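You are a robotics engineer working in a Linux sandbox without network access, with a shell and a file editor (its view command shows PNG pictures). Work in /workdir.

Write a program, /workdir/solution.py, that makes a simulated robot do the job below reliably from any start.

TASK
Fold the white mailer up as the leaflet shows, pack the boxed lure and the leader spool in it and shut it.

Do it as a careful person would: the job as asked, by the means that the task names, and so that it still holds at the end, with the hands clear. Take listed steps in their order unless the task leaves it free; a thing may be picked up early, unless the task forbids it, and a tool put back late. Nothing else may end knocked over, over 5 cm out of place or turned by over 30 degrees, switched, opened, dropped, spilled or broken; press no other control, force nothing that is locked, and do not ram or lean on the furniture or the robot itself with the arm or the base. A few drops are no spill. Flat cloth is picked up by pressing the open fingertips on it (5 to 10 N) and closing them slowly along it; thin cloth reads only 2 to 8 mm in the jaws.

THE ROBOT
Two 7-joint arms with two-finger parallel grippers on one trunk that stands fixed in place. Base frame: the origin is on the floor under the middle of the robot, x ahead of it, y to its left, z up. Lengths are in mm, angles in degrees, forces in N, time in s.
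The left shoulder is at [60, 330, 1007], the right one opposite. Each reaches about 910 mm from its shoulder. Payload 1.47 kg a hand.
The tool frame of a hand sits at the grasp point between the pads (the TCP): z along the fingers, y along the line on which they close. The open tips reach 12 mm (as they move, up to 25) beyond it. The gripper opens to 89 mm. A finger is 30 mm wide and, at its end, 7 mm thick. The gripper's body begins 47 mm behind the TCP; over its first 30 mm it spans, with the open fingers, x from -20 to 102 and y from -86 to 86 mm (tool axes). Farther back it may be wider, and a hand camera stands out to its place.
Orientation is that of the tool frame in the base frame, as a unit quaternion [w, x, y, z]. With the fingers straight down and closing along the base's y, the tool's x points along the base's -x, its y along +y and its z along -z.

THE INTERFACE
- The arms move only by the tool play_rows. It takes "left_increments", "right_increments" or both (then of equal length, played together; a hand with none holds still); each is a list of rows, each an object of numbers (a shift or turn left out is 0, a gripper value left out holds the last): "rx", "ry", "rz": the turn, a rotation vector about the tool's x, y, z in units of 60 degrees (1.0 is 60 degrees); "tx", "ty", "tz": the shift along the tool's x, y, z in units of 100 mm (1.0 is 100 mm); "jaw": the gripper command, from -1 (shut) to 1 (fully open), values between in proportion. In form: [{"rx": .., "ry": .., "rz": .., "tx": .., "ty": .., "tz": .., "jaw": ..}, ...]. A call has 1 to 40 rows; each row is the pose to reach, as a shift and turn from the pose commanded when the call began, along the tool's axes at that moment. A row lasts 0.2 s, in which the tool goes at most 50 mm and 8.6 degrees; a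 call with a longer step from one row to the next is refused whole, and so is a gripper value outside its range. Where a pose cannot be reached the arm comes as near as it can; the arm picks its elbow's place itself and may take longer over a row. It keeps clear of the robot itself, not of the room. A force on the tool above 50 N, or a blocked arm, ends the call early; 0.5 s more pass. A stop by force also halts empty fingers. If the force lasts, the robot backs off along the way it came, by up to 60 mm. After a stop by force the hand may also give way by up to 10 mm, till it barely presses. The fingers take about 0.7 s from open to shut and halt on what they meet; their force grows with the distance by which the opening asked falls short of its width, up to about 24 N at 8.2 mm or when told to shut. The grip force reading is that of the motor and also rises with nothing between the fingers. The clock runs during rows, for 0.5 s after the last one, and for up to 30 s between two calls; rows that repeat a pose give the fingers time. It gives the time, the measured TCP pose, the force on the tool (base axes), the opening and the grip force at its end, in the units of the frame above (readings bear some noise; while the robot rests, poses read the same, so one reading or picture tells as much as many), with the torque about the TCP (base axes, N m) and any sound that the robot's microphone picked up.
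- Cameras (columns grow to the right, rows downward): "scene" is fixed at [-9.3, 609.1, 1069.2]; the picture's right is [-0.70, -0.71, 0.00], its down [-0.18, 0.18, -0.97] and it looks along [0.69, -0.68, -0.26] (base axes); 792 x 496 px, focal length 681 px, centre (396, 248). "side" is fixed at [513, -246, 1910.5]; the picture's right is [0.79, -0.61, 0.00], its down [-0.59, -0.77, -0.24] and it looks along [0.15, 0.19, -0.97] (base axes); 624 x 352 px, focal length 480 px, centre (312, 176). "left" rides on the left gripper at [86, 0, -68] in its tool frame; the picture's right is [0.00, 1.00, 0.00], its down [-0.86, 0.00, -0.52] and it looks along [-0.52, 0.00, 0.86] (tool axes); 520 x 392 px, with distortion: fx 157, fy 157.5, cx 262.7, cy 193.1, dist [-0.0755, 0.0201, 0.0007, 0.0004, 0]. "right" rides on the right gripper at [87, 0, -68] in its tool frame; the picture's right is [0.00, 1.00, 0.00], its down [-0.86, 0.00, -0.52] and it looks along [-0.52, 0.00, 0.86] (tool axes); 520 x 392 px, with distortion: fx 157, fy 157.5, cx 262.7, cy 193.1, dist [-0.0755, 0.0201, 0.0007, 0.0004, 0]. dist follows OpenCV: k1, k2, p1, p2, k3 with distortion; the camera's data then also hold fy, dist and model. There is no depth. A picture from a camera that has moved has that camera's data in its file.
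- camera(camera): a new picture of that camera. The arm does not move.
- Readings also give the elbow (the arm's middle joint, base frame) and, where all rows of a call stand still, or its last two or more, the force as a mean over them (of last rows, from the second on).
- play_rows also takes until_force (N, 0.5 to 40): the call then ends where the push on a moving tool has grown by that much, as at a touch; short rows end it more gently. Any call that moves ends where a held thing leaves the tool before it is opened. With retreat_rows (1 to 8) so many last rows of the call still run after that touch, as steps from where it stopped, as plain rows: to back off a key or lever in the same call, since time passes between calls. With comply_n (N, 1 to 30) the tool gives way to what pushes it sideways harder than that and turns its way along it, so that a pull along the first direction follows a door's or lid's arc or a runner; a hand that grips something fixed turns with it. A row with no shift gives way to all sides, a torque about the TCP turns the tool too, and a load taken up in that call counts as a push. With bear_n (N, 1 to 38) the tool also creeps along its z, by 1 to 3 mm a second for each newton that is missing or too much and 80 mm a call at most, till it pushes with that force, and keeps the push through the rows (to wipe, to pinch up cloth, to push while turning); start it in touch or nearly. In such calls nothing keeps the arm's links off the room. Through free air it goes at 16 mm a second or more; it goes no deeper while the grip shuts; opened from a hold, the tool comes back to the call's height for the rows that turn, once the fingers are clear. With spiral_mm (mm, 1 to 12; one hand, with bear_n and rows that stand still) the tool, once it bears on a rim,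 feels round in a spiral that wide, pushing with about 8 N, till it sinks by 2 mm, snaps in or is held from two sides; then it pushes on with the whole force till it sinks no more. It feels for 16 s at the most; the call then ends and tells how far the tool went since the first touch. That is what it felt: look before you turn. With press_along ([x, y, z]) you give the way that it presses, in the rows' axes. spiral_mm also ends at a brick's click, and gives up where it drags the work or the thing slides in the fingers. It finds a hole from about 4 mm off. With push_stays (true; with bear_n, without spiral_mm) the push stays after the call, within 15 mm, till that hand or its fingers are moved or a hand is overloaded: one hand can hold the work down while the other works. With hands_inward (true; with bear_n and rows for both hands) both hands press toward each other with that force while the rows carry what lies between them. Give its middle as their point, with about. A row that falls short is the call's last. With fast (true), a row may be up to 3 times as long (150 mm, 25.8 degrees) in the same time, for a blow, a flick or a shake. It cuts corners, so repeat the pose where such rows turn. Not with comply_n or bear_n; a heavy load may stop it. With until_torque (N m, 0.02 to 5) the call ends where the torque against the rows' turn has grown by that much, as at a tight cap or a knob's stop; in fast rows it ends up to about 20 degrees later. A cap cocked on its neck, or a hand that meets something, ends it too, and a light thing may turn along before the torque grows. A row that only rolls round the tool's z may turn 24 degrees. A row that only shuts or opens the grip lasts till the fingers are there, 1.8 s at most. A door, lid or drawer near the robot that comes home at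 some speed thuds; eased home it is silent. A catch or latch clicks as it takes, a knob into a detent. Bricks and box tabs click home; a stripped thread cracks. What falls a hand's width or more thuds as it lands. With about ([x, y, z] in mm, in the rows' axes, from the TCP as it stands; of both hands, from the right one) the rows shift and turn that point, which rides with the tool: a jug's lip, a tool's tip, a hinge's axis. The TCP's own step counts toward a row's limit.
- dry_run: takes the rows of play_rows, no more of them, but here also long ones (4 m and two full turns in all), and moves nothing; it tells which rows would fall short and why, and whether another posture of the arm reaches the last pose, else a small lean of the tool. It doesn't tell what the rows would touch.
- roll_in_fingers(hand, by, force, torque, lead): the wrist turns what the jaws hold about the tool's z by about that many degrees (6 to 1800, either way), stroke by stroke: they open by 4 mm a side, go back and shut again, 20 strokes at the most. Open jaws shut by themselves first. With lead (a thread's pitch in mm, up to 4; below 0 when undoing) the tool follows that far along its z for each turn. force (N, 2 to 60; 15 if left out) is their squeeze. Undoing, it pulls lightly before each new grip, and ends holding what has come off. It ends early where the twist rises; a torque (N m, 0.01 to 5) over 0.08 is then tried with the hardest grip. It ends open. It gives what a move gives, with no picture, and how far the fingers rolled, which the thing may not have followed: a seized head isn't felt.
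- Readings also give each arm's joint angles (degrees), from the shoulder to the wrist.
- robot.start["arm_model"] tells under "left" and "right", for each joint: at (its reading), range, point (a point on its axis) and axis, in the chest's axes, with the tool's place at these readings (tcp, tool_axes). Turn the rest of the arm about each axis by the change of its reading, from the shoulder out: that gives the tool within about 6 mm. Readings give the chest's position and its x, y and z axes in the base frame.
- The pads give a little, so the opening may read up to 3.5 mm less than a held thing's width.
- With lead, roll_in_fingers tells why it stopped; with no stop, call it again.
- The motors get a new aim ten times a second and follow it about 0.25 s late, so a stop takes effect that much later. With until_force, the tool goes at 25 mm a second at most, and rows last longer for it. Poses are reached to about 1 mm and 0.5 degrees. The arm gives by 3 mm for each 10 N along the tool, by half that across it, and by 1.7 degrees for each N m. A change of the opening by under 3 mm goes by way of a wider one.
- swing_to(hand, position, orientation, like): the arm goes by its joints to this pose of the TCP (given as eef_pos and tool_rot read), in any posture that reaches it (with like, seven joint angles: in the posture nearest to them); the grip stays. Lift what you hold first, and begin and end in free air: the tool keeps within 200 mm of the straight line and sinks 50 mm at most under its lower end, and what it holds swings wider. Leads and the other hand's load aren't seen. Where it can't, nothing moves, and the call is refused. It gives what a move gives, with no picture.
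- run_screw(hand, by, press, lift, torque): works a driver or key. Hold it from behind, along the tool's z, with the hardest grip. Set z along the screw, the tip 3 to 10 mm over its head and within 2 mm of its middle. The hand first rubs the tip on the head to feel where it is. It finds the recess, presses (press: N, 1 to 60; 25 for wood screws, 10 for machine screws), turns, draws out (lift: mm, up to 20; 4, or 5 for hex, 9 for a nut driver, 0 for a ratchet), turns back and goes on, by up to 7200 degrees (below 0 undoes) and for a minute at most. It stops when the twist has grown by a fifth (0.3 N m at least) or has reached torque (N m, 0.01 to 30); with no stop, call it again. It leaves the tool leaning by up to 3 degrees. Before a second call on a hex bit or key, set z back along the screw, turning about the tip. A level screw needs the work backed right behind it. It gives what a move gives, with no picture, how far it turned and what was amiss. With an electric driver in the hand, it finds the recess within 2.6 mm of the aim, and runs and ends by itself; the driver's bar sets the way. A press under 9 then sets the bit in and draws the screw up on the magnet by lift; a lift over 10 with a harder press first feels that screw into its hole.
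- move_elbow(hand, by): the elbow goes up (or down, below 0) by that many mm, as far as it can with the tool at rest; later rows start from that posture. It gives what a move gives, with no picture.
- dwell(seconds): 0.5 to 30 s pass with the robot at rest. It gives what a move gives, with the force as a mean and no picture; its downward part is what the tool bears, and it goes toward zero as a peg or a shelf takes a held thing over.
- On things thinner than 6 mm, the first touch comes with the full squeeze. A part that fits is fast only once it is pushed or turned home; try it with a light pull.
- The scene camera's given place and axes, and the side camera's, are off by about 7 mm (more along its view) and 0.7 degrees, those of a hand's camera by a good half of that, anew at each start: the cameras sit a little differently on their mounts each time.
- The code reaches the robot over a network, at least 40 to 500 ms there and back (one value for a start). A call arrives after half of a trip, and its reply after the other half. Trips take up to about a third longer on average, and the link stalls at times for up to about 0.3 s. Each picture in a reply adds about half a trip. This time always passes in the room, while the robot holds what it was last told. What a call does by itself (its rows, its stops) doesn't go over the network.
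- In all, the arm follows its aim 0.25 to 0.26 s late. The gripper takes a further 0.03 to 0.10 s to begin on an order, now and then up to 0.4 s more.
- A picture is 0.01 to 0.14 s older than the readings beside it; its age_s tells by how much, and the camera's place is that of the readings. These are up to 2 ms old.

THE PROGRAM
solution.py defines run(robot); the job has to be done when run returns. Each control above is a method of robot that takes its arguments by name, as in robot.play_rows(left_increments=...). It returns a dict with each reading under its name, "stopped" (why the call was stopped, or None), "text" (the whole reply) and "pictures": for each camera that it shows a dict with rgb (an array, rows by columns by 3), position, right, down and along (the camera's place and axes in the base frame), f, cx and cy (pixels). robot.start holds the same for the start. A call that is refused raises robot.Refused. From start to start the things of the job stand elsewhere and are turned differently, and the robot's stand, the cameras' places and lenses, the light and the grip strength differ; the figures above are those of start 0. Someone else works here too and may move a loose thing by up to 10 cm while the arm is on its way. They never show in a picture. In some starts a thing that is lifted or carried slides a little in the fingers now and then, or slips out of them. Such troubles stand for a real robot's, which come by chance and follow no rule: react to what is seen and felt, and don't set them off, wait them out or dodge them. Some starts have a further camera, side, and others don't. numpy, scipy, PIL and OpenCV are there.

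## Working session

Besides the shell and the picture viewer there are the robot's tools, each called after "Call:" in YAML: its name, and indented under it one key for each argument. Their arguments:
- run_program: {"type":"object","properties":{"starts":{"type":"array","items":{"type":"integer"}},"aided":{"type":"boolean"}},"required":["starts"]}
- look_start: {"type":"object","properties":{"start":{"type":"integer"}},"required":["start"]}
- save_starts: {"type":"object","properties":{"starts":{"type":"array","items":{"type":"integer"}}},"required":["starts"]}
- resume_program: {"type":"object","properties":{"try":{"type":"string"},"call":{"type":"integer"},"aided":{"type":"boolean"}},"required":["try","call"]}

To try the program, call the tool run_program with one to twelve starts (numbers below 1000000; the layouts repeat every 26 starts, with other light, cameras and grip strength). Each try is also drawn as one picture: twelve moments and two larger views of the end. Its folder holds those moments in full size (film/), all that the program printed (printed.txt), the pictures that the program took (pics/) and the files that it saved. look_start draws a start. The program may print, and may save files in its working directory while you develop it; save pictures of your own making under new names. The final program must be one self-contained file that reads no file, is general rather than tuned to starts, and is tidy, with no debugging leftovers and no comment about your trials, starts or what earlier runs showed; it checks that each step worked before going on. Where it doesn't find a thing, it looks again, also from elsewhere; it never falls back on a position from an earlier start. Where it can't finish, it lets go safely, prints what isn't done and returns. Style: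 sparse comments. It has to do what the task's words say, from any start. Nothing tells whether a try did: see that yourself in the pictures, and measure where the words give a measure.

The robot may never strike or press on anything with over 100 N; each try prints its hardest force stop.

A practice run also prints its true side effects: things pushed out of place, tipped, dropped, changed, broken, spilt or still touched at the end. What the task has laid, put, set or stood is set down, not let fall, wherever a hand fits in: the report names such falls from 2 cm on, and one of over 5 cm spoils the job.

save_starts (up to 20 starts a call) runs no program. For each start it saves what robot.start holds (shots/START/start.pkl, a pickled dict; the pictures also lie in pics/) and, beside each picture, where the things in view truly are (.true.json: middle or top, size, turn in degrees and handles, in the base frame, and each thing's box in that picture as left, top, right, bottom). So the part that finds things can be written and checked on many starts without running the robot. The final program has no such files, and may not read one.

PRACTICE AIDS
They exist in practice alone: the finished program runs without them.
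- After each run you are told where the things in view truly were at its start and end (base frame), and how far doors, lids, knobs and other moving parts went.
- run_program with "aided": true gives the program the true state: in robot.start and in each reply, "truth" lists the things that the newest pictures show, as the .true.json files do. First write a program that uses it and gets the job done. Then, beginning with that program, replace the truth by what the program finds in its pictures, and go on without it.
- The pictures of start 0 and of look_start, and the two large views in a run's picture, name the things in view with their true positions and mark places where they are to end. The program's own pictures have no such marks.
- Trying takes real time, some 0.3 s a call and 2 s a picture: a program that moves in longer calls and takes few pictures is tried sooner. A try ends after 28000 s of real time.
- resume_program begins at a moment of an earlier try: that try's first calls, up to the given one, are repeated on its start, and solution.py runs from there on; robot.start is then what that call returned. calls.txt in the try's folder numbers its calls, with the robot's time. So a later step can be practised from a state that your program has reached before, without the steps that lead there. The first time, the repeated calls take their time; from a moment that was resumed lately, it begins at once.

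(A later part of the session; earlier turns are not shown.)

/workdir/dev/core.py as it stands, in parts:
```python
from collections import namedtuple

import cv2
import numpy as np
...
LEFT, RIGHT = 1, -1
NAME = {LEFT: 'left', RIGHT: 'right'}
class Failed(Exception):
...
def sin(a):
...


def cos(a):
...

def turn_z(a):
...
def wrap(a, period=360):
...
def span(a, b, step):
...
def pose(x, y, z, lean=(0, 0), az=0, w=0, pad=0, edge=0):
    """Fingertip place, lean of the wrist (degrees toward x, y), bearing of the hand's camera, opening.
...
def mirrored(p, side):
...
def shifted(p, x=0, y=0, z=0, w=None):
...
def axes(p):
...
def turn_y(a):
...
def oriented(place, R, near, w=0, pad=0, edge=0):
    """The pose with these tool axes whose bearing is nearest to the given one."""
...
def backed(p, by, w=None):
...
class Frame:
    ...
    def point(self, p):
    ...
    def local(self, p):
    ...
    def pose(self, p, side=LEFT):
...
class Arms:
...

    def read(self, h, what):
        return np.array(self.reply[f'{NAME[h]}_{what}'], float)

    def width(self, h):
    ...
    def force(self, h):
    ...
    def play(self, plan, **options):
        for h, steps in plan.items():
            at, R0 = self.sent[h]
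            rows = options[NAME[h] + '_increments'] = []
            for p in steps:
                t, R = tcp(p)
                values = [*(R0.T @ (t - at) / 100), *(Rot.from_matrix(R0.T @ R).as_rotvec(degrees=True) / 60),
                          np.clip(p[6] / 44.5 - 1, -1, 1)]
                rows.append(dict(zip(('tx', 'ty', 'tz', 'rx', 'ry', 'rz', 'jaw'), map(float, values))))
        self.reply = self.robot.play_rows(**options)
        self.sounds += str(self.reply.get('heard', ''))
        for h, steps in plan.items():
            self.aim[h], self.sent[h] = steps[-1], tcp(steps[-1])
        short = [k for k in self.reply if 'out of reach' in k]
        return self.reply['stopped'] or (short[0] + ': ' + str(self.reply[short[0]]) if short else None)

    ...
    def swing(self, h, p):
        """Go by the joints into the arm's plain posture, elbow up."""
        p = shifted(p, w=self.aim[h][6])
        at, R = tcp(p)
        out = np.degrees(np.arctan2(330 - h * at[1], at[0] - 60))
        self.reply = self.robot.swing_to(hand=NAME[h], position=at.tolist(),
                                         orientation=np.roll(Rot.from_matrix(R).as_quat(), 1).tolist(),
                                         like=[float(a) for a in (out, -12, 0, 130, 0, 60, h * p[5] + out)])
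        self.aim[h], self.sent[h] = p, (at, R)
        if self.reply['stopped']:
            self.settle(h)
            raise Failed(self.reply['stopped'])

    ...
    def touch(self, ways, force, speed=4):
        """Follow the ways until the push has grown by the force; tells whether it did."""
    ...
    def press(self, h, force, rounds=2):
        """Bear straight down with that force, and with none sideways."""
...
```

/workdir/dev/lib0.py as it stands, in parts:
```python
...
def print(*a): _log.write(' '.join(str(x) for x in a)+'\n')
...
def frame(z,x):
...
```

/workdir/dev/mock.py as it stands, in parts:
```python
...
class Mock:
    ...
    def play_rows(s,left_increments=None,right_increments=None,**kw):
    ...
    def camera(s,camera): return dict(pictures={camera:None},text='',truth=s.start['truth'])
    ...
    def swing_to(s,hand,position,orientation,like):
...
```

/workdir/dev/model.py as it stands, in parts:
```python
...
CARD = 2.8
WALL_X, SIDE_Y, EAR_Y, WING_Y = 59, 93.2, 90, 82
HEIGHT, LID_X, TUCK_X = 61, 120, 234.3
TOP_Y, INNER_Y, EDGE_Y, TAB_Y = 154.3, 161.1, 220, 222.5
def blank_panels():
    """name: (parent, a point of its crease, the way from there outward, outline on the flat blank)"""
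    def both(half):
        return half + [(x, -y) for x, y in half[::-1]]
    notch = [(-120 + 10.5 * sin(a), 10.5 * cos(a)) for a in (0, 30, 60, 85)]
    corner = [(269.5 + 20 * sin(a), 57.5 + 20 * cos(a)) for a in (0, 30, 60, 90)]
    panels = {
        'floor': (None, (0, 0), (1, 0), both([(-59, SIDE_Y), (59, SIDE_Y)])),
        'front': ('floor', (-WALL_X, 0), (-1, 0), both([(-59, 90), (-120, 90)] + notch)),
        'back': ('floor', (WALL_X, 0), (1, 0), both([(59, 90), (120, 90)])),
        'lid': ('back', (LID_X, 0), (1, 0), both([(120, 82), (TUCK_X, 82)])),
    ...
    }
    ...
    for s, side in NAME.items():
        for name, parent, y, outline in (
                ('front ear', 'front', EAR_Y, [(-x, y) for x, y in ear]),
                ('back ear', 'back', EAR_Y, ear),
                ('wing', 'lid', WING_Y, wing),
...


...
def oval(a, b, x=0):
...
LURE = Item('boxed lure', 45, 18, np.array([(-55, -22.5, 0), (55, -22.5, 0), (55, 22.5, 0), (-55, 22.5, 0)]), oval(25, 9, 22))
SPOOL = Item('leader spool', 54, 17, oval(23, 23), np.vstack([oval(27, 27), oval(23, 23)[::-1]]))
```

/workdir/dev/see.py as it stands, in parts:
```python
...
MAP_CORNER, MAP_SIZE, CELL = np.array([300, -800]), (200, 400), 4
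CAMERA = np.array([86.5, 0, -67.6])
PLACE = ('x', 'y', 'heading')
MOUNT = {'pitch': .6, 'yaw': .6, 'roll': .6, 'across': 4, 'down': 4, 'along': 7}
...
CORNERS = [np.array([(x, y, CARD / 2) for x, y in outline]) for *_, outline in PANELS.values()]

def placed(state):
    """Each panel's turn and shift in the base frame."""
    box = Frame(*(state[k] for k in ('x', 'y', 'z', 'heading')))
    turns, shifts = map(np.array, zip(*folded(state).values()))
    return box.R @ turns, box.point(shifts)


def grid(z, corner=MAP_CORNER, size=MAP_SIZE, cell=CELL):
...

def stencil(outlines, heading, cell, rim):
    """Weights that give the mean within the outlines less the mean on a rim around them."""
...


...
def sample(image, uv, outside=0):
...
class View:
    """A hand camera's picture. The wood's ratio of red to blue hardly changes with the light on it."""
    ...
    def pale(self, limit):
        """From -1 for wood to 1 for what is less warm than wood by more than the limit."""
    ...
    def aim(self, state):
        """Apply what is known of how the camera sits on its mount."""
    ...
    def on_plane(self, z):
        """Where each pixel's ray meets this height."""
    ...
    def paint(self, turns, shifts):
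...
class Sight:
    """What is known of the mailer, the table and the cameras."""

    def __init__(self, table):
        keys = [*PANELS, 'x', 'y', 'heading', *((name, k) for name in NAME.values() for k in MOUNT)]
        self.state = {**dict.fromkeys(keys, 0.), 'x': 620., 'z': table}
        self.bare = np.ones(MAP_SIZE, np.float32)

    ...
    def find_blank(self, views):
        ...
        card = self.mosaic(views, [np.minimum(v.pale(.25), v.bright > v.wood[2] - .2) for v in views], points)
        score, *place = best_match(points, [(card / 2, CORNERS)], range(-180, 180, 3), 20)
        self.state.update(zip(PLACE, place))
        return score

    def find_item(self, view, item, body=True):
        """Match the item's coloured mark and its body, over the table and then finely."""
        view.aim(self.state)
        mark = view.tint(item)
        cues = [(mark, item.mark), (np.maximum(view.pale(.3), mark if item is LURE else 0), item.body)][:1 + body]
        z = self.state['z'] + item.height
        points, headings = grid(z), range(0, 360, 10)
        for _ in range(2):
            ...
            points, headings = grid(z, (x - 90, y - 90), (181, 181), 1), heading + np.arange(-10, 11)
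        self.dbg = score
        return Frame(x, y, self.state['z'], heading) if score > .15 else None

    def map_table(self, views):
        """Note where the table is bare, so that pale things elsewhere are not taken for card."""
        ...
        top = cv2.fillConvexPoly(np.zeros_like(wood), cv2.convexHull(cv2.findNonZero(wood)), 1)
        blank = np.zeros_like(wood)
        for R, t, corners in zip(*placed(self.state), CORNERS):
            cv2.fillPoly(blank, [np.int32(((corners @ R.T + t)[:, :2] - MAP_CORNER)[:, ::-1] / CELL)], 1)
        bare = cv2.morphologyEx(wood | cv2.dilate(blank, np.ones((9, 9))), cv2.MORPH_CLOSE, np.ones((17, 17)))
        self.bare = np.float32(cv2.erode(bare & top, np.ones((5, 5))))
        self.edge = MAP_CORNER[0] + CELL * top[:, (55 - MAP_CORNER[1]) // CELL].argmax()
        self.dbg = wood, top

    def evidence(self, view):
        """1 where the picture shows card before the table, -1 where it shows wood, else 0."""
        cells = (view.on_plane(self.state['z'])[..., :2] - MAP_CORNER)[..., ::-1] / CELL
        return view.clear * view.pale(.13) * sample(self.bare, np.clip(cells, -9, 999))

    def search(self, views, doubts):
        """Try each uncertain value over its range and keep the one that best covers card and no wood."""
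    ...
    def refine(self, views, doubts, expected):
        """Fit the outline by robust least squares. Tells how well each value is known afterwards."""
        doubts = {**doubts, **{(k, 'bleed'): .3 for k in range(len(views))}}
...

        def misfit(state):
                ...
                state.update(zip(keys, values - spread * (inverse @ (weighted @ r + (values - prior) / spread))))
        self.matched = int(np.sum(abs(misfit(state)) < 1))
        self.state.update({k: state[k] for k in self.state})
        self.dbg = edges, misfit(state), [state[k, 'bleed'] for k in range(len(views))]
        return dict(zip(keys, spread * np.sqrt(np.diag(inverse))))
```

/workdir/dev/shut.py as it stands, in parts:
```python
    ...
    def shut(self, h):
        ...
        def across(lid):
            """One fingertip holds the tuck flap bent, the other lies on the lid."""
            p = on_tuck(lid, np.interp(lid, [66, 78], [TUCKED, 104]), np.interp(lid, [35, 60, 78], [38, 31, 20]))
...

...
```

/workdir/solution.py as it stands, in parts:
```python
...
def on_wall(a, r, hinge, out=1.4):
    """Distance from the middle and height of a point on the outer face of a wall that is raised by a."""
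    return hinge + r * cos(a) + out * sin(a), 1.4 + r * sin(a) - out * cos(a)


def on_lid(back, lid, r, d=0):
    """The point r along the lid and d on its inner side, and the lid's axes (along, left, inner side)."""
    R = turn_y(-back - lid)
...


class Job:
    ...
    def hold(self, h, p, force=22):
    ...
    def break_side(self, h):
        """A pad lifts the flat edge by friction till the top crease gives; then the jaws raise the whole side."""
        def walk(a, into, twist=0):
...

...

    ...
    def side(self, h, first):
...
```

View /workdir/pics/s.png

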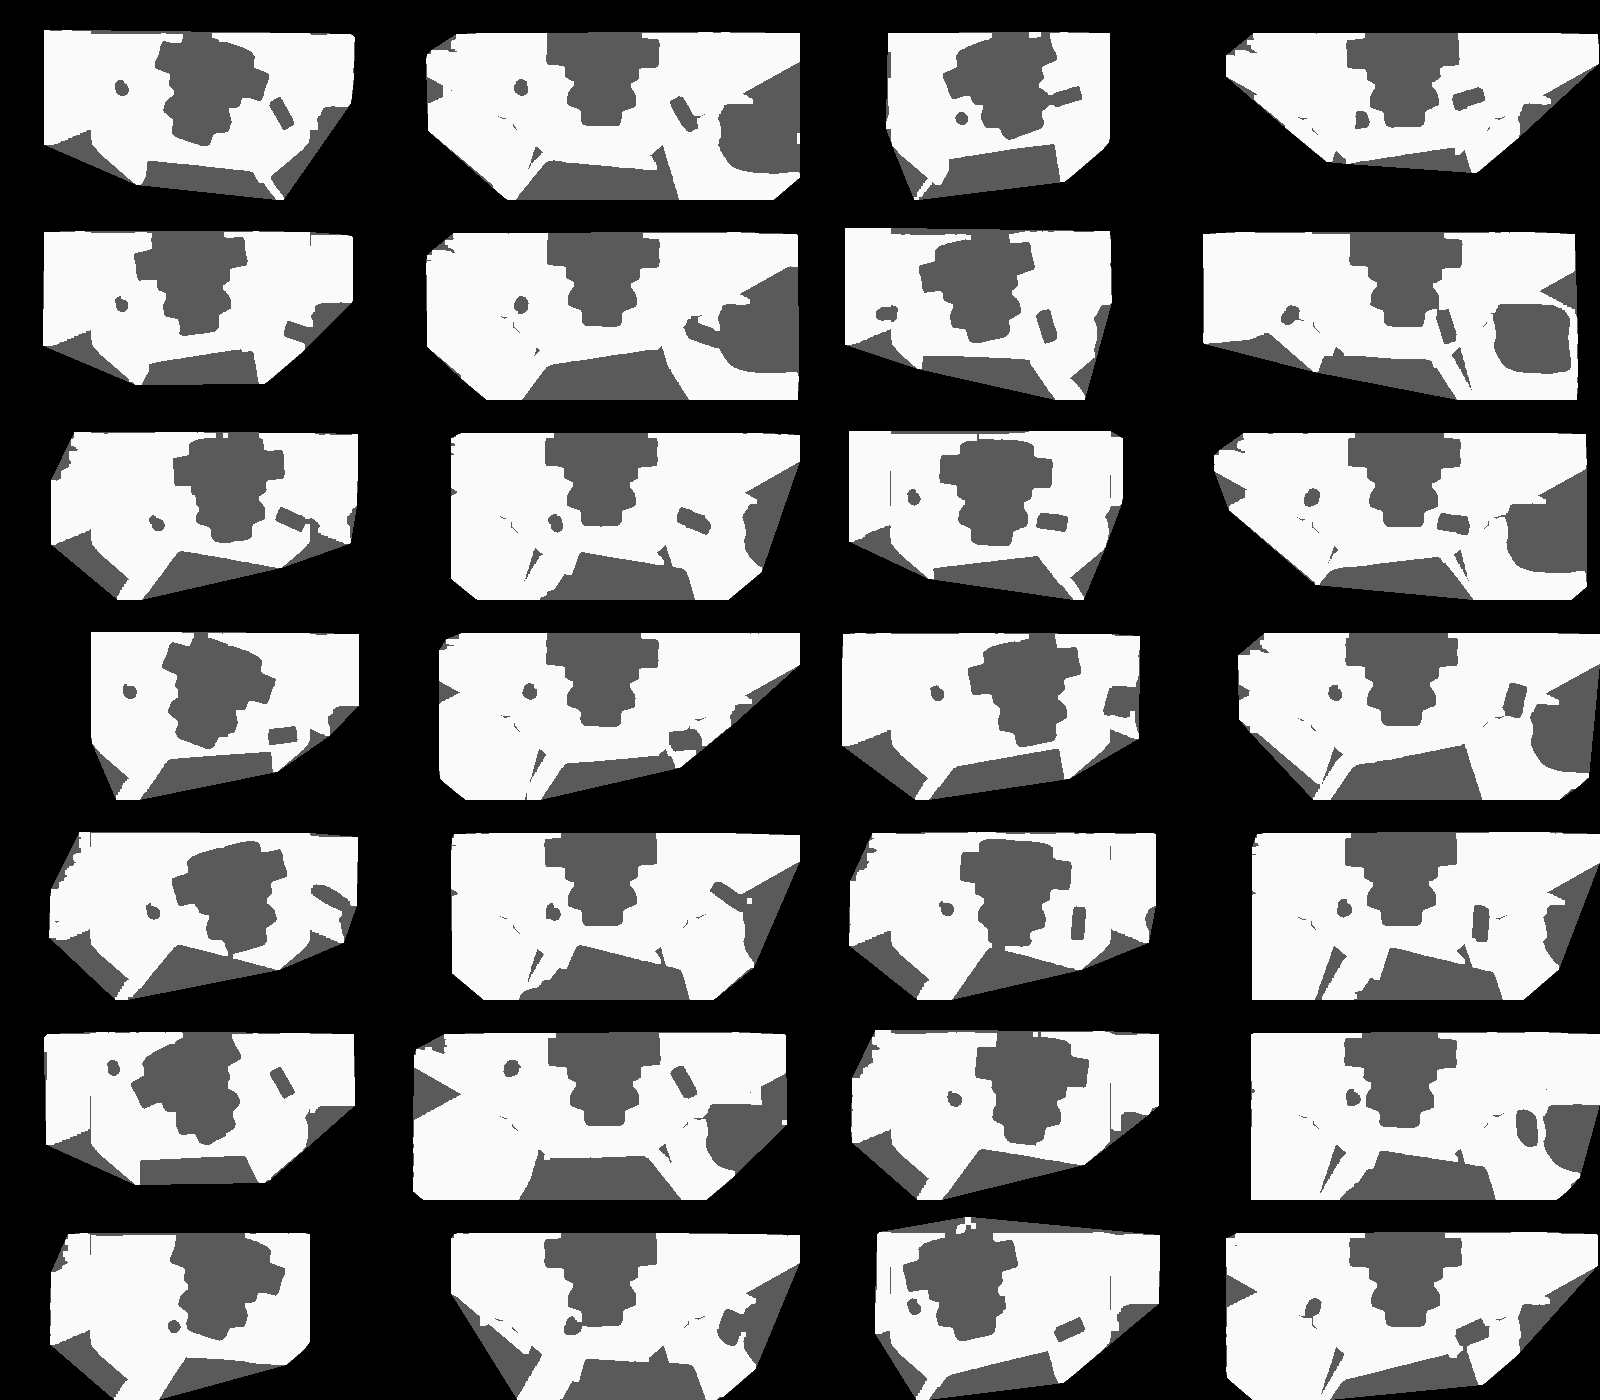

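```bash
cd /workdir/dev; mkdir -p old; mv e?.py fold_*.py shut_v*.py r?.py lib0.py vis0.py old/; cp fold.py pack.py shut.py dbg.py mock.py old/; rm fold.py pack.py shut.py
python3 - <<'E'
s=open('see.py').read()
s=s.replace("""        self.edge = MAP_CORNER[0] + CELL * top[:, (55 - MAP_CORNER[1]) // CELL].argmax()
        self.dbg = wood, top
""","""        self.edge = MAP_CORNER[0] + CELL * np.percentile(wood.argmax(0)[wood.any(0)], 30)
""")
s=s.replace("range(-180, 180, 3), 20)","range(-180, 180, 4), 20)")
s=s.replace("""        self.state.update(zip(PLACE, place))
        return score
""","""        if score > .6:
            self.state.update(zip(PLACE, place))
            self.refine(views, {'x': 20, 'y': 20, 'heading': 6}, dict(self.state))
        return score > .6
""")
s=s.replace("""    def __init__(self, table):
""","""    def __init__(self):
""").replace("'x': 620., 'z': table}","'z': USUAL_TABLE}").replace("PLACE = (","USUAL_TABLE = 740.\nPLACE = (")
s=s.replace("self.bare = np.ones(MAP_SIZE, np.float32)","self.bare = self.edge = None")
s=s.replace("""    def find_item(self, view, item, body=True):
        \"\"\"Match the item's coloured mark and its body, over the table and then finely.\"\"\"""","""    def find_item(self, view, item, packed=False):
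        \"\"\"Match the item's coloured mark and, unless it lies on card, its body: over the table and then finely.\"\"\"""")
s=s.replace("[:1 + body]","[:2 - packed]").replace("self.state['z'] + item.height\n","self.state['z'] + item.height + CARD * packed\n")
s=s.replace("        self.dbg = score\n","")
s=s.replace("""        self.matched = int(np.sum(abs(misfit(state)) < 1))
""","")
s=s.replace("""        self.dbg = edges, misfit(state), [state[k, 'bleed'] for k in range(len(views))]
        return dict(zip(keys, spread * np.sqrt(np.diag(inverse))))
""","""        self.dbg = edges, misfit(state), dict(zip(keys, spread * np.sqrt(np.diag(inverse))))
        return int(np.sum(abs(misfit(state)) < 1))

    def track(self, view, doubts):
        \"\"\"Fit the mailer near where it was, and failing that farther off. Tells whether it fits.\"\"\"
        expected, seen = dict(self.state), self.evidence(view)
        for wide in (1, 8):
            wider = {k: doubt * (wide if k in PLACE else 1) for k, doubt in doubts.items()}
            self.search([view], wider)
            matched = self.refine([view], wider, expected)
            shape = view.paint(*placed(self.state)) > 0
            card = (seen > .5) & (cv2.dilate(np.uint8(shape), np.ones((31, 31))) > 0)
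            self.overlap = np.sum(card & shape) / (1 + np.sum(card | shape & (seen < -.5))), matched
            if matched > 30 and self.overlap[0] > .75:
                return True
            self.state.update(expected)
        return False
""")
s=s.replace('''"""Fit the outline by robust least squares. Tells how well each value is known afterwards."""''','''"""Fit the outline by robust least squares. Tells how many edge points agree."""''')
s=s.replace("""def placed(state):
    \"\"\"Each panel's turn and shift in the base frame.\"\"\"
    box = Frame(*(state[k] for k in ('x', 'y', 'z', 'heading')))
""","""def frame_of(state):
    return Frame(*(state[k] for k in ('x', 'y', 'z', 'heading')))


def placed(state):
    \"\"\"Each panel's turn and shift in the base frame.\"\"\"
    box = frame_of(state)
""")
s=s.replace("""def stencil(""","""def cells(points):
    \"\"\"Column and row of these points on the map of the table.\"\"\"
    return (np.asarray(points)[..., :2] - MAP_CORNER)[..., ::-1] / CELL


def room_in(mask):
    return CELL * cv2.distanceTransform(np.uint8(mask), cv2.DIST_L2, 5)


def stencil(""")
s=s.replace("""        blank = np.zeros_like(wood)
        for R, t, corners in zip(*placed(self.state), CORNERS):
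            cv2.fillPoly(blank, [np.int32(((corners @ R.T + t)[:, :2] - MAP_CORNER)[:, ::-1] / CELL)], 1)
        bare = cv2.morphologyEx(wood | cv2.dilate(blank, np.ones((9, 9))), cv2.MORPH_CLOSE, np.ones((17, 17)))
""","""        bare = cv2.morphologyEx(wood | cv2.dilate(self.footprint(), np.ones((9, 9))), cv2.MORPH_CLOSE, np.ones((17, 17)))
""")
s=s.replace("""    def map_table(""","""    def footprint(self):
        mask = np.zeros(MAP_SIZE, np.uint8)
        for R, t, corners in zip(*placed(self.state), CORNERS):
            cv2.fillPoly(mask, [np.int32(cells(corners @ R.T + t))], 1)
        return mask

    def map_table(""")
s=s.replace("""        cells = (view.on_plane(self.state['z'])[..., :2] - MAP_CORNER)[..., ::-1] / CELL
        return view.clear * view.pale(.13) * sample(self.bare, np.clip(cells, -9, 999))
""","""        return view.clear * view.pale(.13) * sample(self.bare, np.clip(cells(view.on_plane(self.state['z'])), -9, 999))
""")
open('see.py','w').write(s)
c=open('core.py').read()
c=c.replace("from collections import namedtuple\n","from collections import namedtuple\nfrom contextlib import suppress\n")
c=c.replace("self.reply = self.robot.play_rows(**options)","self.call('play_rows', **options)")
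c=c.replace("""        self.reply = self.robot.swing_to(hand=NAME[h], position=at.tolist(),
                                         orientation=np.roll(Rot.from_matrix(R).as_quat(), 1).tolist(),
                                         like=[float(a) for a in (out, -12, 0, 130, 0, 60, h * p[5] + out)])
""","""        self.call('swing_to', hand=NAME[h], position=at.tolist(), orientation=np.roll(Rot.from_matrix(R).as_quat(), 1).tolist(),
                  like=[float(a) for a in (out, -12, 0, 130, 0, 60, h * p[5] + out)])
""")
c=c.replace("""    def read(self, h, what):""","""    def call(self, control, **arguments):
        try:
            self.reply = getattr(self.robot, control)(**arguments)
        except self.robot.Refused as refusal:
            raise Failed(str(refusal))

    def read(self, h, what):""")
open('core.py','w').write(c)
E
cat > bench.py <<'E'


# ---------------------------------------------------------------- looking and holding; ways are written for the left hand

SURVEY = (pose(500, 230, 260, az=90, w=89), pose(520, 380, 250, az=-90, w=89), pose(520, 280, 250, az=-150, w=89))
LOOKS = (pose(0, 185, 245, (0, 12), 90, 89), pose(-60, 215, 265, (0, 12), 90, 89))
PAST_LID = pose(-90, 170, 190, (0, 20), 90, 45)


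class Bench:
    def __init__(self, robot):
        self.arms, self.sight = Arms(robot), Sight()
        self.state = self.sight.state
        self.slack, self.holds = {}, dict.fromkeys(NAME)

    @property
    def box(self):
        return frame_of(self.state)

    @property
    def table(self):
        return Frame(0, 0, self.state['z'], 0)

    def move(self, ways, **options):
        self.arms.move({h: [self.box.pose(p, h) for p in way] for h, way in ways.items()}, **options)

    def go(self, h, way, **options):
        self.move({h: way}, **options)

    def at(self, h):
        p = self.arms.aim[h].copy()
        p[:3], p[3:5], p[5] = self.box.local(p[:3]), p[3:5] @ self.box.R[:2, :2], p[5] - self.box.heading
        return mirrored(p, h)

    def aside(self, h, az=None, w=None):
        """Wait beside the work, where there is room to turn the hand."""
        p = mirrored(self.arms.aim[h], h)
        q = pose(450, 255, 215, az=np.clip(p[5], -150, 120), w=p[6] if w is None else w)
        self.arms.go(h, [self.table.pose(q, h)], speed=45)
        q[5] = np.clip(q[5] if az is None else az, -150, 120)
        self.arms.swing(h, self.table.pose(q, h))

    def reach(self, h, p, over=150, rest=0):
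        if abs(self.at(h)[5] - p[5]) > 100:
            self.aside(h, p[5], p[6])
        self.go(h, [shifted(p, z=max(over - p[2], 0)), p], speed=35, rest=rest)

    def rise(self, h, to=150):
        p = self.at(h)
        if p[6] > 0:
            p[6] = min(p[6] + 5, 89)
        self.go(h, [shifted(p, z=10), shifted(p, z=max(to - p[2], 10))])

    def view(self, h):
        return View(h, {**self.arms.reply, **self.arms.robot.camera(camera=NAME[h])}, self.state)

    def views_from(self, p):
        self.arms.move({h: [self.table.pose(p, h)] for h in NAME}, speed=45)
        return [self.view(h) for h in NAME]

    def stand_by(self, h, p=LOOKS[0]):
        if np.abs(self.at(h) - p)[:7].max() > 20:
            self.reach(h, p)

    def look(self, h, worked=()):
        """See the mailer from above one side. The creases just worked come with the angles that they should have."""
        self.state.update(worked)
        doubts = {**dict.fromkeys(worked, 25), 'x': 4, 'y': 4, 'heading': 2}
        doubts.update({k: doubt for k, doubt in self.slack.items() if k not in worked})
        self.slack.update(dict.fromkeys(worked, 6))
        for p in LOOKS:
            self.stand_by(h, p)
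            view = self.view(h)
            if self.sight.track(view, doubts):
                return view
        raise Failed('the mailer cannot be made out')

    def bear(self, h, p, force):
        self.reach(h, shifted(p, z=12))
        self.go(h, [shifted(p, z=-.3 * force)], speed=5, rest=2)
        self.arms.press(h, force, 3)

    def on_floor(self, h):
        self.bear(h, pose(20, 45, CARD, (5, 0), -180, 50), 22)

    def on_flap(self, h):
        self.bear(h, pose(0, 168, CARD, (0, 20), 90, 70), 25)

    def on_side(self, h, x=-3, w=70, force=22):
        """Bear on the top of a side wall, clear of the lid's way."""
        p = pose(x, 87, HEIGHT + CARD + 3.5, (0, 25), 90, w, edge=-1)
        self.reach(h, shifted(p, y=10, z=25))
        self.go(h, [shifted(p, z=8)], speed=10, rest=1)
        self.go(h, [shifted(p, z=-4)], speed=4, rest=2)
        self.arms.press(h, force, 3)

    def on_front(self, h):
        """Pinch the front wall upright and bear on it."""
        loose = self.state['front'] < 82
        p = pose(-WALL_X - 1, 37, 36, (0, 28), 90, 66 if loose else 38)
        self.reach(h, PAST_LID)
        self.reach(h, shifted(p, x=-14 if loose else -8, z=-5))
        self.go(h, [shifted(p, x=-6, w=36), shifted(p, w=12)] + [shifted(p, z=z, w=0) for z in (0, 0, 0, -2, -4)], speed=5, rest=2)
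        self.arms.press(h, 12)
        self.state['front'], self.slack['front'] = 90, 1.5

    def pinching(self, h):
        return 1.5 < self.arms.width(h) < 6

    def holding(self, h):
        return self.pinching(h) if self.holds[h] == self.on_front else self.arms.force(h)[2] > 7

    def let_go(self, h):
        hold, self.holds[h] = self.holds[h], None
        if hold == self.on_front:
            p = shifted(self.at(h), z=3, w=30)
            self.go(h, [shifted(p, w=0), p, p, shifted(p, x=-5, z=35), shifted(p, x=-25, z=150 - p[2]), PAST_LID])
        elif hold:
            self.rise(h)

    def keep(self, h, hold):
        """Have this hand hold the mailer that way, and see with the other where the mailer then is."""
        for _ in range(4):
            if self.holds[h] == hold and self.holding(h):
                return
            self.let_go(h)
            if self.holds[-h]:
                self.let_go(-h)
                self.look(-h)
            self.stand_by(-h)
            self.holds[h] = hold
            hold(h)
            self.look(-h)
        raise Failed('the mailer cannot be held')

    def draw_box(self, h, x):
        """The hand that pinches the front wall slides the box to where the next folds are in easy reach."""
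        self.keep(h, self.on_front)
        p = self.at(h)
        self.go(h, [shifted(p, z=2)], speed=4)
        self.state.update(x=x, y=MIDDLE, heading=0)
        self.go(h, [shifted(p, z=2), p], speed=15, rest=2)
        self.arms.press(h, 12)
        self.look(-h)

    def back_off(self):
        """Free both hands from wherever a move has ended."""
        for h in sorted(NAME, key=lambda h: self.holds[h] is not None):
            p = self.at(h)
            p[6] = min(p[6] + 25, 89)
            out = backed(p, 30)
            for way in [] if self.holds[h] or p[2] > 200 else [[p, p], [out], [shifted(out, y=60, z=max(160 - out[2], 0))]]:
                with suppress(Failed):
                    self.go(h, way, speed=15)
            with suppress(Failed):
                self.let_go(h)
            self.aside(h)

    def work(self, h, hold, fold, worked, done):
        """One hand holds and the other folds, again and again till the fold is felt and seen to be done."""
        for attempt in range(4):
            try:
                self.keep(-h, hold)
                felt = fold(h, attempt)
            except Failed as problem:
                print('backing off:', problem)
                self.back_off()
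                felt = False
            self.look(h, worked)
            if done(felt):
                return
        raise Failed(f'the {next(iter(worked))} will not stay folded')
E
cat > ready.py <<'E'


# ---------------------------------------------------------------- making room and squaring up the blank

MIDDLE = 10
PIVOT, TURNING_PLACE, SWEEP = np.array([40, 0, CARD]), np.array([585, 0]), 255
WORK_AREA = [(x, MIDDLE + s * y) for x, y in ((400, 265), (640, 265), (730, 205)) for s in NAME]


def from_shoulder(h, points):
    return np.asarray(points)[..., :2] - [60, 330 * h]


class Layout(Bench):
    def __init__(self, robot):
        super().__init__(robot)
        self.places = {}

    def find_blank(self, views=()):
        if views and self.sight.find_blank(views):
            return
        for p in SURVEY:
            if self.sight.find_blank(self.views_from(p)):
                return
        raise Failed('the flat mailer is not in sight')

    def find(self, item, views=()):
        for p in (None, *SURVEY):
            for view in views if p is None else self.views_from(p):
                self.places[item.name] = self.sight.find_item(view, item)
                if self.places[item.name]:
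                    return self.places[item.name]
        raise Failed(f'the {item.name} is not in sight')

    def still_there(self, h, item, within):
        """Look at the item from where the hand is, and if it is gone look for it from above."""
        was, view = self.places[item.name], self.view(h)
        now = self.sight.find_item(view, item)
        if not now:
            self.rise(h, 120)
            self.aside(h)
            self.find(item)
            return False
        self.places[item.name] = now
        return np.linalg.norm(now.origin - was.origin) < within and abs(wrap(now.heading - was.heading, 180)) < within

    def survey(self):
        for h in NAME:
            self.arms.swing(h, self.table.pose(SURVEY[0], h))
        views = self.views_from(SURVEY[1]) + self.views_from(SURVEY[0])
        self.find_blank(views[2:])
        self.feel_table(LEFT if self.state['y'] > 0 else RIGHT)
        self.sight.map_table(views)
        for item in (LURE, SPOOL):
            self.find(item, views)

    def feel_table(self, h):
        p = pose(*self.box.point(PIVOT) + [-30, 40 * h, 0], az=60 * h)
        self.arms.go(h, [shifted(p, z=120), shifted(p, z=40)], speed=40)
        if not self.arms.touch({h: [shifted(p, z=-50)]}, 3):
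            raise Failed('the table is not felt')
        self.state['z'] = self.arms.aim[h][2] - CARD
        self.rise(h, 120)

    def berth(self, h, item, zone):
        """The nearest spot on bare table that is outside the zone and in easy reach; None if the item lies well."""
        at, radius = self.places[item.name].origin, np.abs(item.body).max()
        gap = room_in(cv2.fillConvexPoly(np.ones(MAP_SIZE, np.uint8), cv2.convexHull(np.int32(cells(zone))), 0))
        if sample(gap, [[cells(at)]])[0, 0] > .7 * radius and np.linalg.norm(from_shoulder(h, at)) < 690:
            return None
        spots = grid(at[2])
        fit = (gap > radius + 10) & (room_in(self.sight.bare) > radius + 15) & (np.linalg.norm(from_shoulder(h, spots), axis=2) < 640)
        if not fit.any():
            raise Failed(f'there is no room for the {item.name}')
        spots, near_card = spots[fit], np.maximum(radius - room_in(1 - self.sight.footprint()), 0)
        ways = at + (spots - at)[:, None] * np.linspace(0, 1, 12)[:, None]
        return spots[np.argmin(np.linalg.norm(spots - at, axis=1) + sample(near_card, cells(ways)).sum(1))]

    def turn_to(self, h, p):
        if abs(self.arms.aim[h][5] - p[5]) > 100:
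            self.aside(h, h * p[5], p[6])

    def drag(self, h, item, to):
        """A fingertip presses on the item and draws it along the table."""
        out = from_shoulder(h, self.places[item.name].origin)
        far = np.linalg.norm(out)
        on_top = pose(0, 0, item.height, -out / far * np.clip((far - 660) / 4, 8, 45), np.degrees(np.arctan2(out[1], out[0])), edge=-1)
        self.turn_to(h, on_top)
        self.arms.go(h, [shifted(shifted(on_top, *self.places[item.name].origin), *(-50 * out / far), 90)], speed=35)
        if not self.still_there(h, item, 30):
            return
        at = self.places[item.name].origin
        p = shifted(on_top, *at)
        self.arms.go(h, [shifted(p, z=25), shifted(p, z=8)], speed=15)
        if self.arms.touch({h: [shifted(p, z=-8)]}, 3):
            self.arms.press(h, 6)
            self.arms.go(h, [shifted(self.arms.aim[h], *(1.15 * (to - at)))], speed=10, rest=2)
            self.places[item.name] = Frame(*to, self.places[item.name].heading)
        self.arms.go(h, [shifted(self.arms.aim[h], z=110)])
        self.still_there(h, item, 0)

    def park(self, item, zone=WORK_AREA):
        """See to it that the item lies outside the zone and in reach of a hand. Tells which hand."""
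        for _ in range(6):
            h = LEFT if self.places[item.name].origin[1] > MIDDLE else RIGHT
            to = self.berth(h, item, zone)
            if to is None:
                return h
            self.drag(h, item, to)
        raise Failed(f'the {item.name} cannot be moved')

    def slide(self, shift, turn):
        """Both hands press on the flat blank and draw it along the table."""
        start = self.box.point(PIVOT)

        def at(h, f, z):
            a = turn * (f - .5)
            return pose(*(start + f * shift + turn_z(a) @ [0, 112 * h, z]), turn_z(a)[:2, :2] @ [-10, 0], a, edge=-1)
        self.arms.move({h: [at(h, 0, 70), at(h, 0, 10)] for h in NAME}, speed=40)
        self.arms.move({h: [at(h, f, -3) for f in (0,)] for h in NAME}, speed=5, rest=1)
        self.arms.move({h: [at(h, f, -3) for f in np.linspace(0, 1, 9)[1:]] for h in NAME}, speed=12, rest=1)
        self.arms.move({h: [at(h, 1, 10), at(h, 1, 90)] for h in NAME}, speed=40)

    def square_up(self):
        """The front wall has to jut over the table's edge. The fingertips slip, so each stroke goes farther than the blank."""
        for _ in range(14):
            turn, pivot = wrap(-self.box.heading), self.box.point(PIVOT)[:2]
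            shift = (TURNING_PLACE if abs(turn) > 45 else [self.sight.edge + 77 + PIVOT[0], MIDDLE]) - pivot
            if abs(turn) < 3 and np.all(np.abs(shift) < [8, 15]):
                return
            if abs(turn) > 45 and np.linalg.norm(shift) > 45:
                turn = 0
            self.slide(np.append(np.clip(1.6 * shift, [-110, -90], [60, 90]), 0), np.clip(1.8 * turn, -90, 90))
            self.find_blank()
        raise Failed('the flat mailer cannot be squared up')

    def calibrate(self):
        """Seen from all round, the blank shows how the cameras sit on the hands."""
        views = [view for az in (90, -20, -140) for view in self.views_from(pose(self.state['x'] - 5, 170, 190, az=az, w=89))]
        mounts = {(name, k): doubt for name in NAME.values() for k, doubt in MOUNT.items()}
        self.sight.find_blank(views[:2])
        if self.sight.refine(views, {'x': 20, 'y': 20, 'heading': 6, **mounts}, {k: self.state[k] for k in PLACE}) < 300:
            raise Failed('the flat mailer is not seen well enough')

    def lay_out(self):
        self.survey()
        zone = [*WORK_AREA, *self.box.point(np.vstack(CORNERS))[:, :2], (self.sight.edge + 370, MIDDLE)]
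        if abs(wrap(self.box.heading)) > 45:
            zone += list(TURNING_PLACE + oval(SWEEP, SWEEP)[:, :2])
        for item in (LURE, SPOOL):
            self.park(item, zone)
        self.find_blank()
        self.square_up()
        self.calibrate()
        self.square_up()
E
cat > fold.py <<'E'


# ---------------------------------------------------------------- folding, packing and shutting

def on_wall(a, r, hinge):
    """Distance from the middle and height of a point on the outer face of a wall that is raised by a."""
    return hinge + r * cos(a) + CARD / 2 * sin(a), CARD / 2 + r * sin(a) - CARD / 2 * cos(a)


def on_lid(back, lid, r, d=0):
    """The point r along the lid and d on its inner side, and the lid's axes (along, left, inner side)."""
    R = turn_y(-back - lid)
    return np.array([WALL_X + HEIGHT * cos(back), 0, CARD / 2 + HEIGHT * sin(back)]) + R @ [r, 0, d], R


class Job(Layout):
    """A crease springs back by about half, so each is bent well past the angle that it is to keep."""

    def fold_front(self, h, _):
        def at(a, r=49):
            x, z = on_wall(a, r, WALL_X)
            return pose(-x, 45, z, (-30, 10), -180, edge=-1)
        self.reach(h, at(-22, 90))
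        self.go(h, [at(a) for a in span(-25, 45, 7)], speed=8, rest=2)
        self.go(h, [at(a) for a in span(45, 150, 10)], speed=10, rest=3)
        self.go(h, [at(a) for a in span(146, 66, 12)] + [shifted(at(66), x=-25), shifted(at(66), x=-25, z=100)], speed=25)

    def break_back(self, h, attempt):
        """A pad lifts the flat lid's edge by friction, so that a fingertip fits under it afterwards."""
        def at(a, into, twist=0):
            x, y = np.array([WALL_X + 162 * cos(a), 102]) - into * np.array([cos(18), sin(18)])
            return pose(x, y, 162 * sin(a) - .5, turn_z(18)[:2, :2] @ [5, twist], 108, 70, pad=-1)
        into = (6, 8, 5, 10)[attempt]
        self.reach(h, shifted(at(0, -6), z=12), 110)
        self.go(h, [at(0, -6), at(0, -6), at(0, into)], speed=3, rest=2)
        self.go(h, [at(4.5, into), at(4.5, into, 28)], speed=5, turn=5, rest=2)
        self.go(h, [at(a, into, 28) for a in span(5, 64, 3.5)], speed=11, rest=2)
        off = at(30, -15, 28)
        self.go(h, [at(a, 2, 28) for a in span(64, 30, 6)] + [off, shifted(off, y=90, z=30)], speed=25)

    def flip_back(self, h, _):
        def at(a, out=0):
            r, drop, y = (np.interp(a, [70, 95, 115, 135, 146], v) for v in
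                          ([167, 150, 135, 90, 50], [18, 0, 0, 0, 0], [97, 97, 70, 30, 10]))
            return pose(WALL_X + r * cos(a) + out, y, r * sin(a) - drop + 2, (0, 20), 0, edge=-1)
        first = np.clip(self.state['back'] - 3, 14, 17)
        self.go(h, [shifted(at(first, 15), y=90, z=50), shifted(at(first, 15), y=60), at(first, 15)], rest=1)
        self.go(h, [at(a) for a in span(first, 150, 5.5)], speed=25, rest=2)
        self.go(h, [at(166)], speed=4, rest=12)
        self.go(h, [at(175)], speed=2, rest=28)
        self.go(h, [at(a) for a in span(166, 88, 6)] + [at(88, 20), shifted(at(88, 20), y=120)], speed=30)

    def fold_ear(self, h, end):
        """end is 1 for the back wall's ear and -1 for the front wall's."""
        def at(a, gap=0):
            lean = (np.interp(a, [10, 100, 135], [0, -24, -28]), np.interp(a, [60, 135], [40, 32])) if end > 0 else (0, 15)
            r = np.interp(a, [30, 110], [43, 37])
            normal = np.array([end * cos(a), sin(a), 0])
            clear = np.abs(normal @ axes(pose(0, 0, 0, lean, 90))[:, :2]) @ [15, 6.5] + CARD / 2 + gap
            x, y, _ = [end * (WALL_X + 2 - r * sin(a)), EAR_Y + r * cos(a), 0] + clear * normal
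            return pose(x, y, 20, lean, 90)
        first = -40 if end > 0 else -5
        start, off = shifted(at(first), x=22 * end, y=-6 * (end > 0)), shifted(at(60, 20), y=30)
        self.reach(h, shifted(start, y=60 if end > 0 else 0))
        self.go(h, [start] + [at(a) for a in span(first, 145, 14)], speed=12, rest=2)
        self.go(h, [at(a) for a in span(145, 60, 15)] + [at(60, 20), off, shifted(off, z=130)], speed=30)

    def fold_ears(self, h, _):
        for end, name in ((1, ' back ear'), (-1, ' front ear')):
            if self.state[NAME[h] + name] < 45:
                self.fold_ear(h, end)

    def break_side(self, h, _):
        """A pad lifts the flat edge by friction till the top crease gives; then the jaws raise the whole side."""
        def walk(a, into, twist=0):
            r = EDGE_Y - SIDE_Y - into
            return pose(-15, SIDE_Y + r * cos(a), r * sin(a) - .5, (twist, 10), 0, 46, pad=1)

        def under(y, z):
            return pose(-15, y, z, (8, 14), 0, 46, pad=1)

        def lift(a, w=0):
            lean = np.interp(a, [45, 74], [10, -3])
            return pose(-15, SIDE_Y + HEIGHT * cos(a) + 3 + .6 * lean, HEIGHT * sin(a) + 35, (8, lean), 0, w, pad=1)
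        self.reach(h, shifted(walk(0, -9), z=12))
        self.go(h, [walk(0, -9), walk(0, -9), walk(0, 5)], speed=3, rest=2)
        self.go(h, [walk(5, 6.5), walk(5, 6.5, 25), walk(12, 7.5, 25), walk(20, 8, 22), walk(28, 9.5, 17)], speed=6, turn=5, rest=2)
        self.go(h, [walk(32, 16, 15), walk(36, 27, 12)], speed=7, rest=2)
        self.go(h, [under(205, 62), under(235, 45), under(230, 10)], speed=14, rest=1)
        self.go(h, [under(214, 10), under(204, 26), under(186, 36)], speed=7, rest=2)
        self.go(h, [lift(4, 22), lift(4)], speed=8, rest=3)
        self.go(h, [lift(a) for a in span(4, 74, 6)], speed=7, rest=2)
        self.go(h, [lift(a) for a in span(74, 36, 8)] + [shifted(lift(36, 30), y=10)] * 2, speed=10)
        self.go(h, [shifted(lift(36, 46), y=28, z=45), shifted(lift(36, 46), y=60, z=60)])

    def roll_side(self, h, _):
        """Raise the side, roll its inner wall over the ears and squeeze till both tabs click. Tells whether they did."""
        def lift(a):
            return pose(-2, *on_wall(a, 55, SIDE_Y), (0, np.interp(a, [42, 75], [45, 35])), -90, 50, pad=1, edge=1)

        def roll(a, r, lean, az, w):
            y, z = on_wall(90 + a, r, np.interp(a, [70, 120], [91, 88]))
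            return pose(np.interp(az, [-180, -90], [-8, -2]), y + 4 * (a < 85) * -cos(az), z + 63, (0, lean), az, w, pad=1, edge=-sin(az))

        def clamp(z, w):
            return pose(-8, SIDE_Y + CARD / 2 - max(w, 9) / 2, z, (0, 0), -180, w)
        self.reach(h, shifted(lift(26), y=75, z=8), 110)
        self.go(h, [shifted(lift(26), y=40)] + [lift(a) for a in span(26, 90, 8)], speed=10, rest=2)
        self.arms.sounds = ''
        for steps in ([(0, 5, 35, -90, 50), (18, 15, 35, -90, 50), (32, 22, 32, -90, 50), (45, 27, 28, -90, 50)],
                      [(58, 32, 20, -90, 52), (70, 36, 10, -100, 54)], [(82, 41, 8, -180, 58)],
                      [(92, 43, 6, -180, 58), (110, 45, 3, -180, 51)], [(135, 48, 0, -180, 42), (155, 54, 0, -180, 31)]):
            self.go(h, [roll(*step) for step in steps], speed=6, rest=2)
        for way in ([clamp(8, w) for w in (27, 20, 14, 9)], [clamp(8, 4)] * 3 + [clamp(1, 4)], [clamp(-5, 4)]):
            self.go(h, way, speed=2, rest=3)
        free = shifted(clamp(8, 0), y=-3, w=30)
        self.go(h, [clamp(8, 4), free, free, shifted(free, z=70)], speed=12, rest=1)
        if self.arms.sounds.count('click') < 2:
            self.go(h, [clamp(z, 0) for z in (78, 78, 78, 68, 62, 57)], speed=3, rest=3)
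        self.rise(h)
        return self.arms.sounds.count('click') >= 2

    def raise_walls(self):
        angle = self.state
        self.work(LEFT, self.on_floor, self.fold_front, {'front': 74}, lambda _: angle['front'] > 50)
        self.work(LEFT, self.on_floor, self.break_back, {'back': 22, 'lid': 0}, lambda _: angle['back'] > 14)
        self.work(LEFT, self.on_flap, self.flip_back, {'back': 97, 'lid': 0, 'front': 60, 'left back ear': -40, 'right back ear': -40},
                  lambda _: angle['back'] > 65)
        self.draw_box(LEFT, self.sight.edge + 162)

    def make_side(self, h):
        angle = self.state
        back, front, outer, top, inner = (f'{NAME[h]} {k}' for k in ('back ear', 'front ear', 'outer', 'top', 'inner'))
        locked = {outer: 89.6, top: 81, inner: 98}
        self.work(h, self.on_front, self.fold_ears, {back: 77, front: 77, 'back': 88}, lambda _: min(angle[back], angle[front]) >= 45)
        self.work(h, self.on_front, self.break_side, {outer: 33, top: 27, inner: 4}, lambda _: angle[outer] > 15)
        self.work(h, self.on_front, self.roll_side, locked, lambda clicked: clicked or angle[outer] > 84 and angle[top] + angle[inner] > 165)
        angle.update({**locked, back: 90, front: 90})
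        for crease in (back, front, *locked):
            del self.slack[crease]

    def pick(self, item):
        """Look from above, look again just before the fingers go down, and grip. Tells the hand."""
        for _ in range(6):
            h = self.park(item)

            def over(z, w=item.width + 30):
                place = self.places[item.name]
                az = 30 + wrap(h * place.heading - 30, 180) if item is LURE else -140
                return pose(*place.origin + [0, 0, z], az=h * az, w=w)
            self.turn_to(h, over(0))
            self.arms.go(h, [over(117), over(67)], speed=35)
            if self.still_there(h, item, 6) and not self.arms.touch({h: [over(40), over(7)]}, 8):
                self.arms.go(h, [over(7, item.width), over(7, 0)], rest=4)
                if self.carrying(h, item):
                    self.arms.go(h, [over(19, 0)], speed=8)
                    return h
                self.arms.go(h, [over(7)], rest=2)
            self.rise(h, 117)
        raise Failed(f'the {item.name} cannot be gripped')

    def carrying(self, h, item):
        return abs(self.arms.width(h) - item.width) < 5

    def seen_inside(self, h, item):
        place = self.sight.find_item(self.look(h), item, packed=True)
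        at = place and self.box.local(place.origin)
        return at if place and abs(at[0]) < WALL_X and abs(at[1]) < SIDE_Y else None

    def put_in(self, item, x, z, az):
        """Carry the item low beside the box and lower it in by feel. Tells the hand and where the item then lies."""
        way = [pose(x, 200, 19, az=np.clip(az, -140, 90)), pose(x, 165, 90, az=az), pose(x, 0, 90, az=az)]
        for _ in range(4):
            h = self.pick(item)
            self.look(-h)
            self.go(h, way, speed=20)
            if self.carrying(h, item):
                self.arms.touch({h: [self.box.pose(pose(x, 0, z, az=az), h)]}, 8)
            if self.carrying(h, item) and self.at(h)[2] > 40:
                self.go(h, way[::-1] + [shifted(way[0], y=40, z=-11)], speed=15)
            self.go(h, [shifted(self.at(h), w=item.width + 9)], rest=3)
            self.go(h, [shifted(self.at(h), z=max(120 - self.at(h)[2], 0))], speed=15)
            for hand in (h, -h):
                at = self.seen_inside(hand, item)
                if at is not None:
                    return h, at
            self.find(item)
        raise Failed(f'the {item.name} cannot be put in')

    def push_back(self, h):
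        """A fingertip slides the lure to the back wall, where the hand itself has no room."""
        self.holds[-h] = self.on_side
        self.on_side(-h, -20, 30, 12)
        self.reach(h, pose(-40, 0, 50, (12, 0), 90))
        self.go(h, [pose(-47, 0, 26, (12, 0), 90), pose(-46, 0, 14, (12, 0), 90)], speed=5, rest=2)
        self.go(h, [pose(-28, 0, 12, (3, 0), 90), pose(-10, 0, 12, (-5, 0), 90), pose(4, 0, 13, (-10, 0), 90)], speed=6, rest=2)
        self.go(h, [pose(-5, 0, 16, (-8, 0), 90), pose(-10, 0, 110, (-8, 0), 90), pose(-30, 90, 200, (0, 10), 90)])
        self.let_go(-h)

    def pack_lure(self):
        for h in NAME:
            self.let_go(h)
            self.stand_by(h)
        h, at = self.put_in(LURE, -13, 19, 90)
        for _ in range(2):
            if at is not None and at[0] < 24:
                self.push_back(h)
                at = self.seen_inside(h, LURE)

    def pack_spool(self):
        self.put_in(SPOOL, -22, 11, -180)

    def break_tuck(self, h, _):
        """Tells whether the flap was still in the jaws when it was bent farthest."""
        def grip(a, w=0):
            crease, R = on_lid(86, -min(a / 8, 8), TUCK_X - LID_X)
            R = R @ turn_y(-a)
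            return oriented(crease + R @ [17, 35, 0], R @ turn_y(90) @ axes(pose(0, 0, 0, (0, 42), 90)), 90, w)
        self.reach(h, shifted(grip(0, 50), y=110, z=12), 200)
        self.go(h, [grip(0, 50), grip(0)], speed=15, rest=3)
        self.go(h, [grip(a) for a in span(0, 104, 5)], turn=6, rest=2)
        bent, off = self.pinching(h), backed(grip(58, 40), 70)
        self.go(h, [grip(a) for a in span(104, 58, 6)] + [grip(58, 40)] * 2 + [off, shifted(off, y=80)], speed=20)
        return bent

    def fold_wing(self, h, _):
        """The lid gives way, so the finger's way is wider than the wing's arc. Tells whether the jaws shut on both."""
        def at(x, y, w=60):
            return pose(x, y, 122, (0, 45), 90, w, pad=1, edge=-1)
        self.reach(h, shifted(at(100, 118), y=45, z=20), 190)
        self.go(h, [at(100, 118), at(80, 118), at(42, 118), at(26, 108), at(20, 95), at(24, 82), at(30, 66, 55),
                    at(42, 52, 40), at(54, 45, 24), at(62, 44, 8)], speed=7, rest=2)
        self.go(h, [at(66, 44, 0)], rest=25)
        flat = self.arms.width(h) > 4.5
        self.go(h, [at(40, 52, 50), at(28, 70, 65), at(22, 95, 70), at(15, 115, 70), shifted(at(15, 155, 70), z=40)], speed=20)
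        return flat

    def shut(self, h, _):
        def on_tuck(lid, tuck, r, gap=0):
            crease, R = on_lid(90, lid, TUCK_X - LID_X)
            place = crease + R @ turn_y(-tuck) @ [r, 0, -CARD / 2 - gap]
            return pose(*(place + [np.interp(lid + tuck, [75, 100], [6, 0]), 0, 0]), (-8, 0), 90, 60, pad=1)

        def across(lid, deeper):
            """One fingertip holds the tuck flap bent, the other lies on the lid."""
            p = on_tuck(lid, np.interp(lid, [4, 25, 66, 78], [112, TUCKED, TUCKED, 104]), np.interp(lid, [35, 60, 78], [38, 31, 20]))
            hinge, R = on_lid(90, lid, 0, -CARD / 2)
            return shifted(p, x=deeper, w=(hinge - p[:3]) @ R[:, 2] / (np.array([cos(8), 0, sin(8)]) @ R[:, 2]))

        def on_top(lid, r):
            return pose(*on_lid(90, lid, r, -CARD / 2)[0], (0, 0), 90, 89, pad=-1)
        lid = np.clip(self.state['lid'] - 6, 0, 44)
        self.reach(h, shifted(on_tuck(lid - 4, 42, 44, 14), y=110), 230)
        self.go(h, [on_tuck(lid - 4, 42, 44, 14)])
        self.go(h, [on_tuck(lid + np.interp(a, [48, 70, 112], [-3, 0, 4]), a, np.interp(a, [48, 70, 112], [44, 43, 38]))
                    for a in span(48, 112, 3.6)], speed=6, rest=2)
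        for deeper in (0, 4, 8):
            self.go(h, [across(a, deeper) for a in span(lid + 4, 69, 3)], speed=6, rest=2)
            if self.arms.force(h)[2] < 9:
                break
            lid = 40
            self.go(h, [across(a, deeper) for a in span(69, 44, 3)], speed=6)
        self.go(h, [across(a, deeper) for a in span(69, 78, 3)], speed=6, rest=2)
        p = across(78, deeper)
        self.go(h, [shifted(p, x=-3, z=4, w=p[6] + 3), on_top(76, 60)], speed=7, rest=2)
        self.go(h, [on_top(a, a - 16) for a in span(76, 93, 3)], speed=4, rest=2)
        self.arms.press(h, 12)
        self.let_go(-h)
        self.rise(h)

    def close(self):
        angle = self.state
        self.draw_box(LEFT, self.sight.edge + 112)
        self.work(RIGHT, self.on_front, self.fold_wing, {'right wing': 102}, bool)
        self.work(LEFT, self.on_front, self.break_tuck, {'tuck': 52}, bool)
        self.work(LEFT, self.on_front, self.fold_wing, {'left wing': 102}, bool)
        self.work(RIGHT, self.on_side, self.shut, {'lid': 90, 'tuck': 88}, lambda _: angle['lid'] > 80 and angle['tuck'] > 72)

    def give_up(self):
        """Set down what a hand still carries, then clear both hands."""
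        for h in NAME:
            if self.arms.aim[h][6] == 0 and self.arms.width(h) > 30:
                with suppress(Failed):
                    self.arms.touch({h: [shifted(self.arms.aim[h], z=7 - self.at(h)[2])]}, 5)
                    self.arms.go(h, [shifted(self.arms.aim[h], w=self.arms.width(h) + 10)], rest=3)
        with suppress(Failed):
            self.back_off()


TUCKED = 119


def run(robot):
    job = Job(robot)
    steps = [('lay out the work', job.lay_out),
             ('raise the front and back walls', job.raise_walls),
             ('fold the right side', lambda: job.make_side(RIGHT)),
             ('fold the left side', lambda: job.make_side(LEFT)),
             ('pack the boxed lure', job.pack_lure),
             ('pack the leader spool', job.pack_spool),
             ('shut the lid', job.close)]
    for k, (_, step) in enumerate(steps):
        try:
            step()
        except Failed as problem:
            job.give_up()
            print(f'Stopped: {problem}. Not done: ' + ', '.join(name for name, _ in steps[k:]) + '.')
            return
    print('The mailer is folded, packed and shut.')
E
cat > mk <<'E'
#!/bin/bash
cd /workdir/dev; cat core.py model.py see.py bench.py ready.py fold.py "$@" > ../solution.py
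E
./mk; wc ../solution.py; python3 -c "import ast;ast.parse(open('../solution.py').read())"
```

```text
 1252  7504 59813 ../solution.py
```

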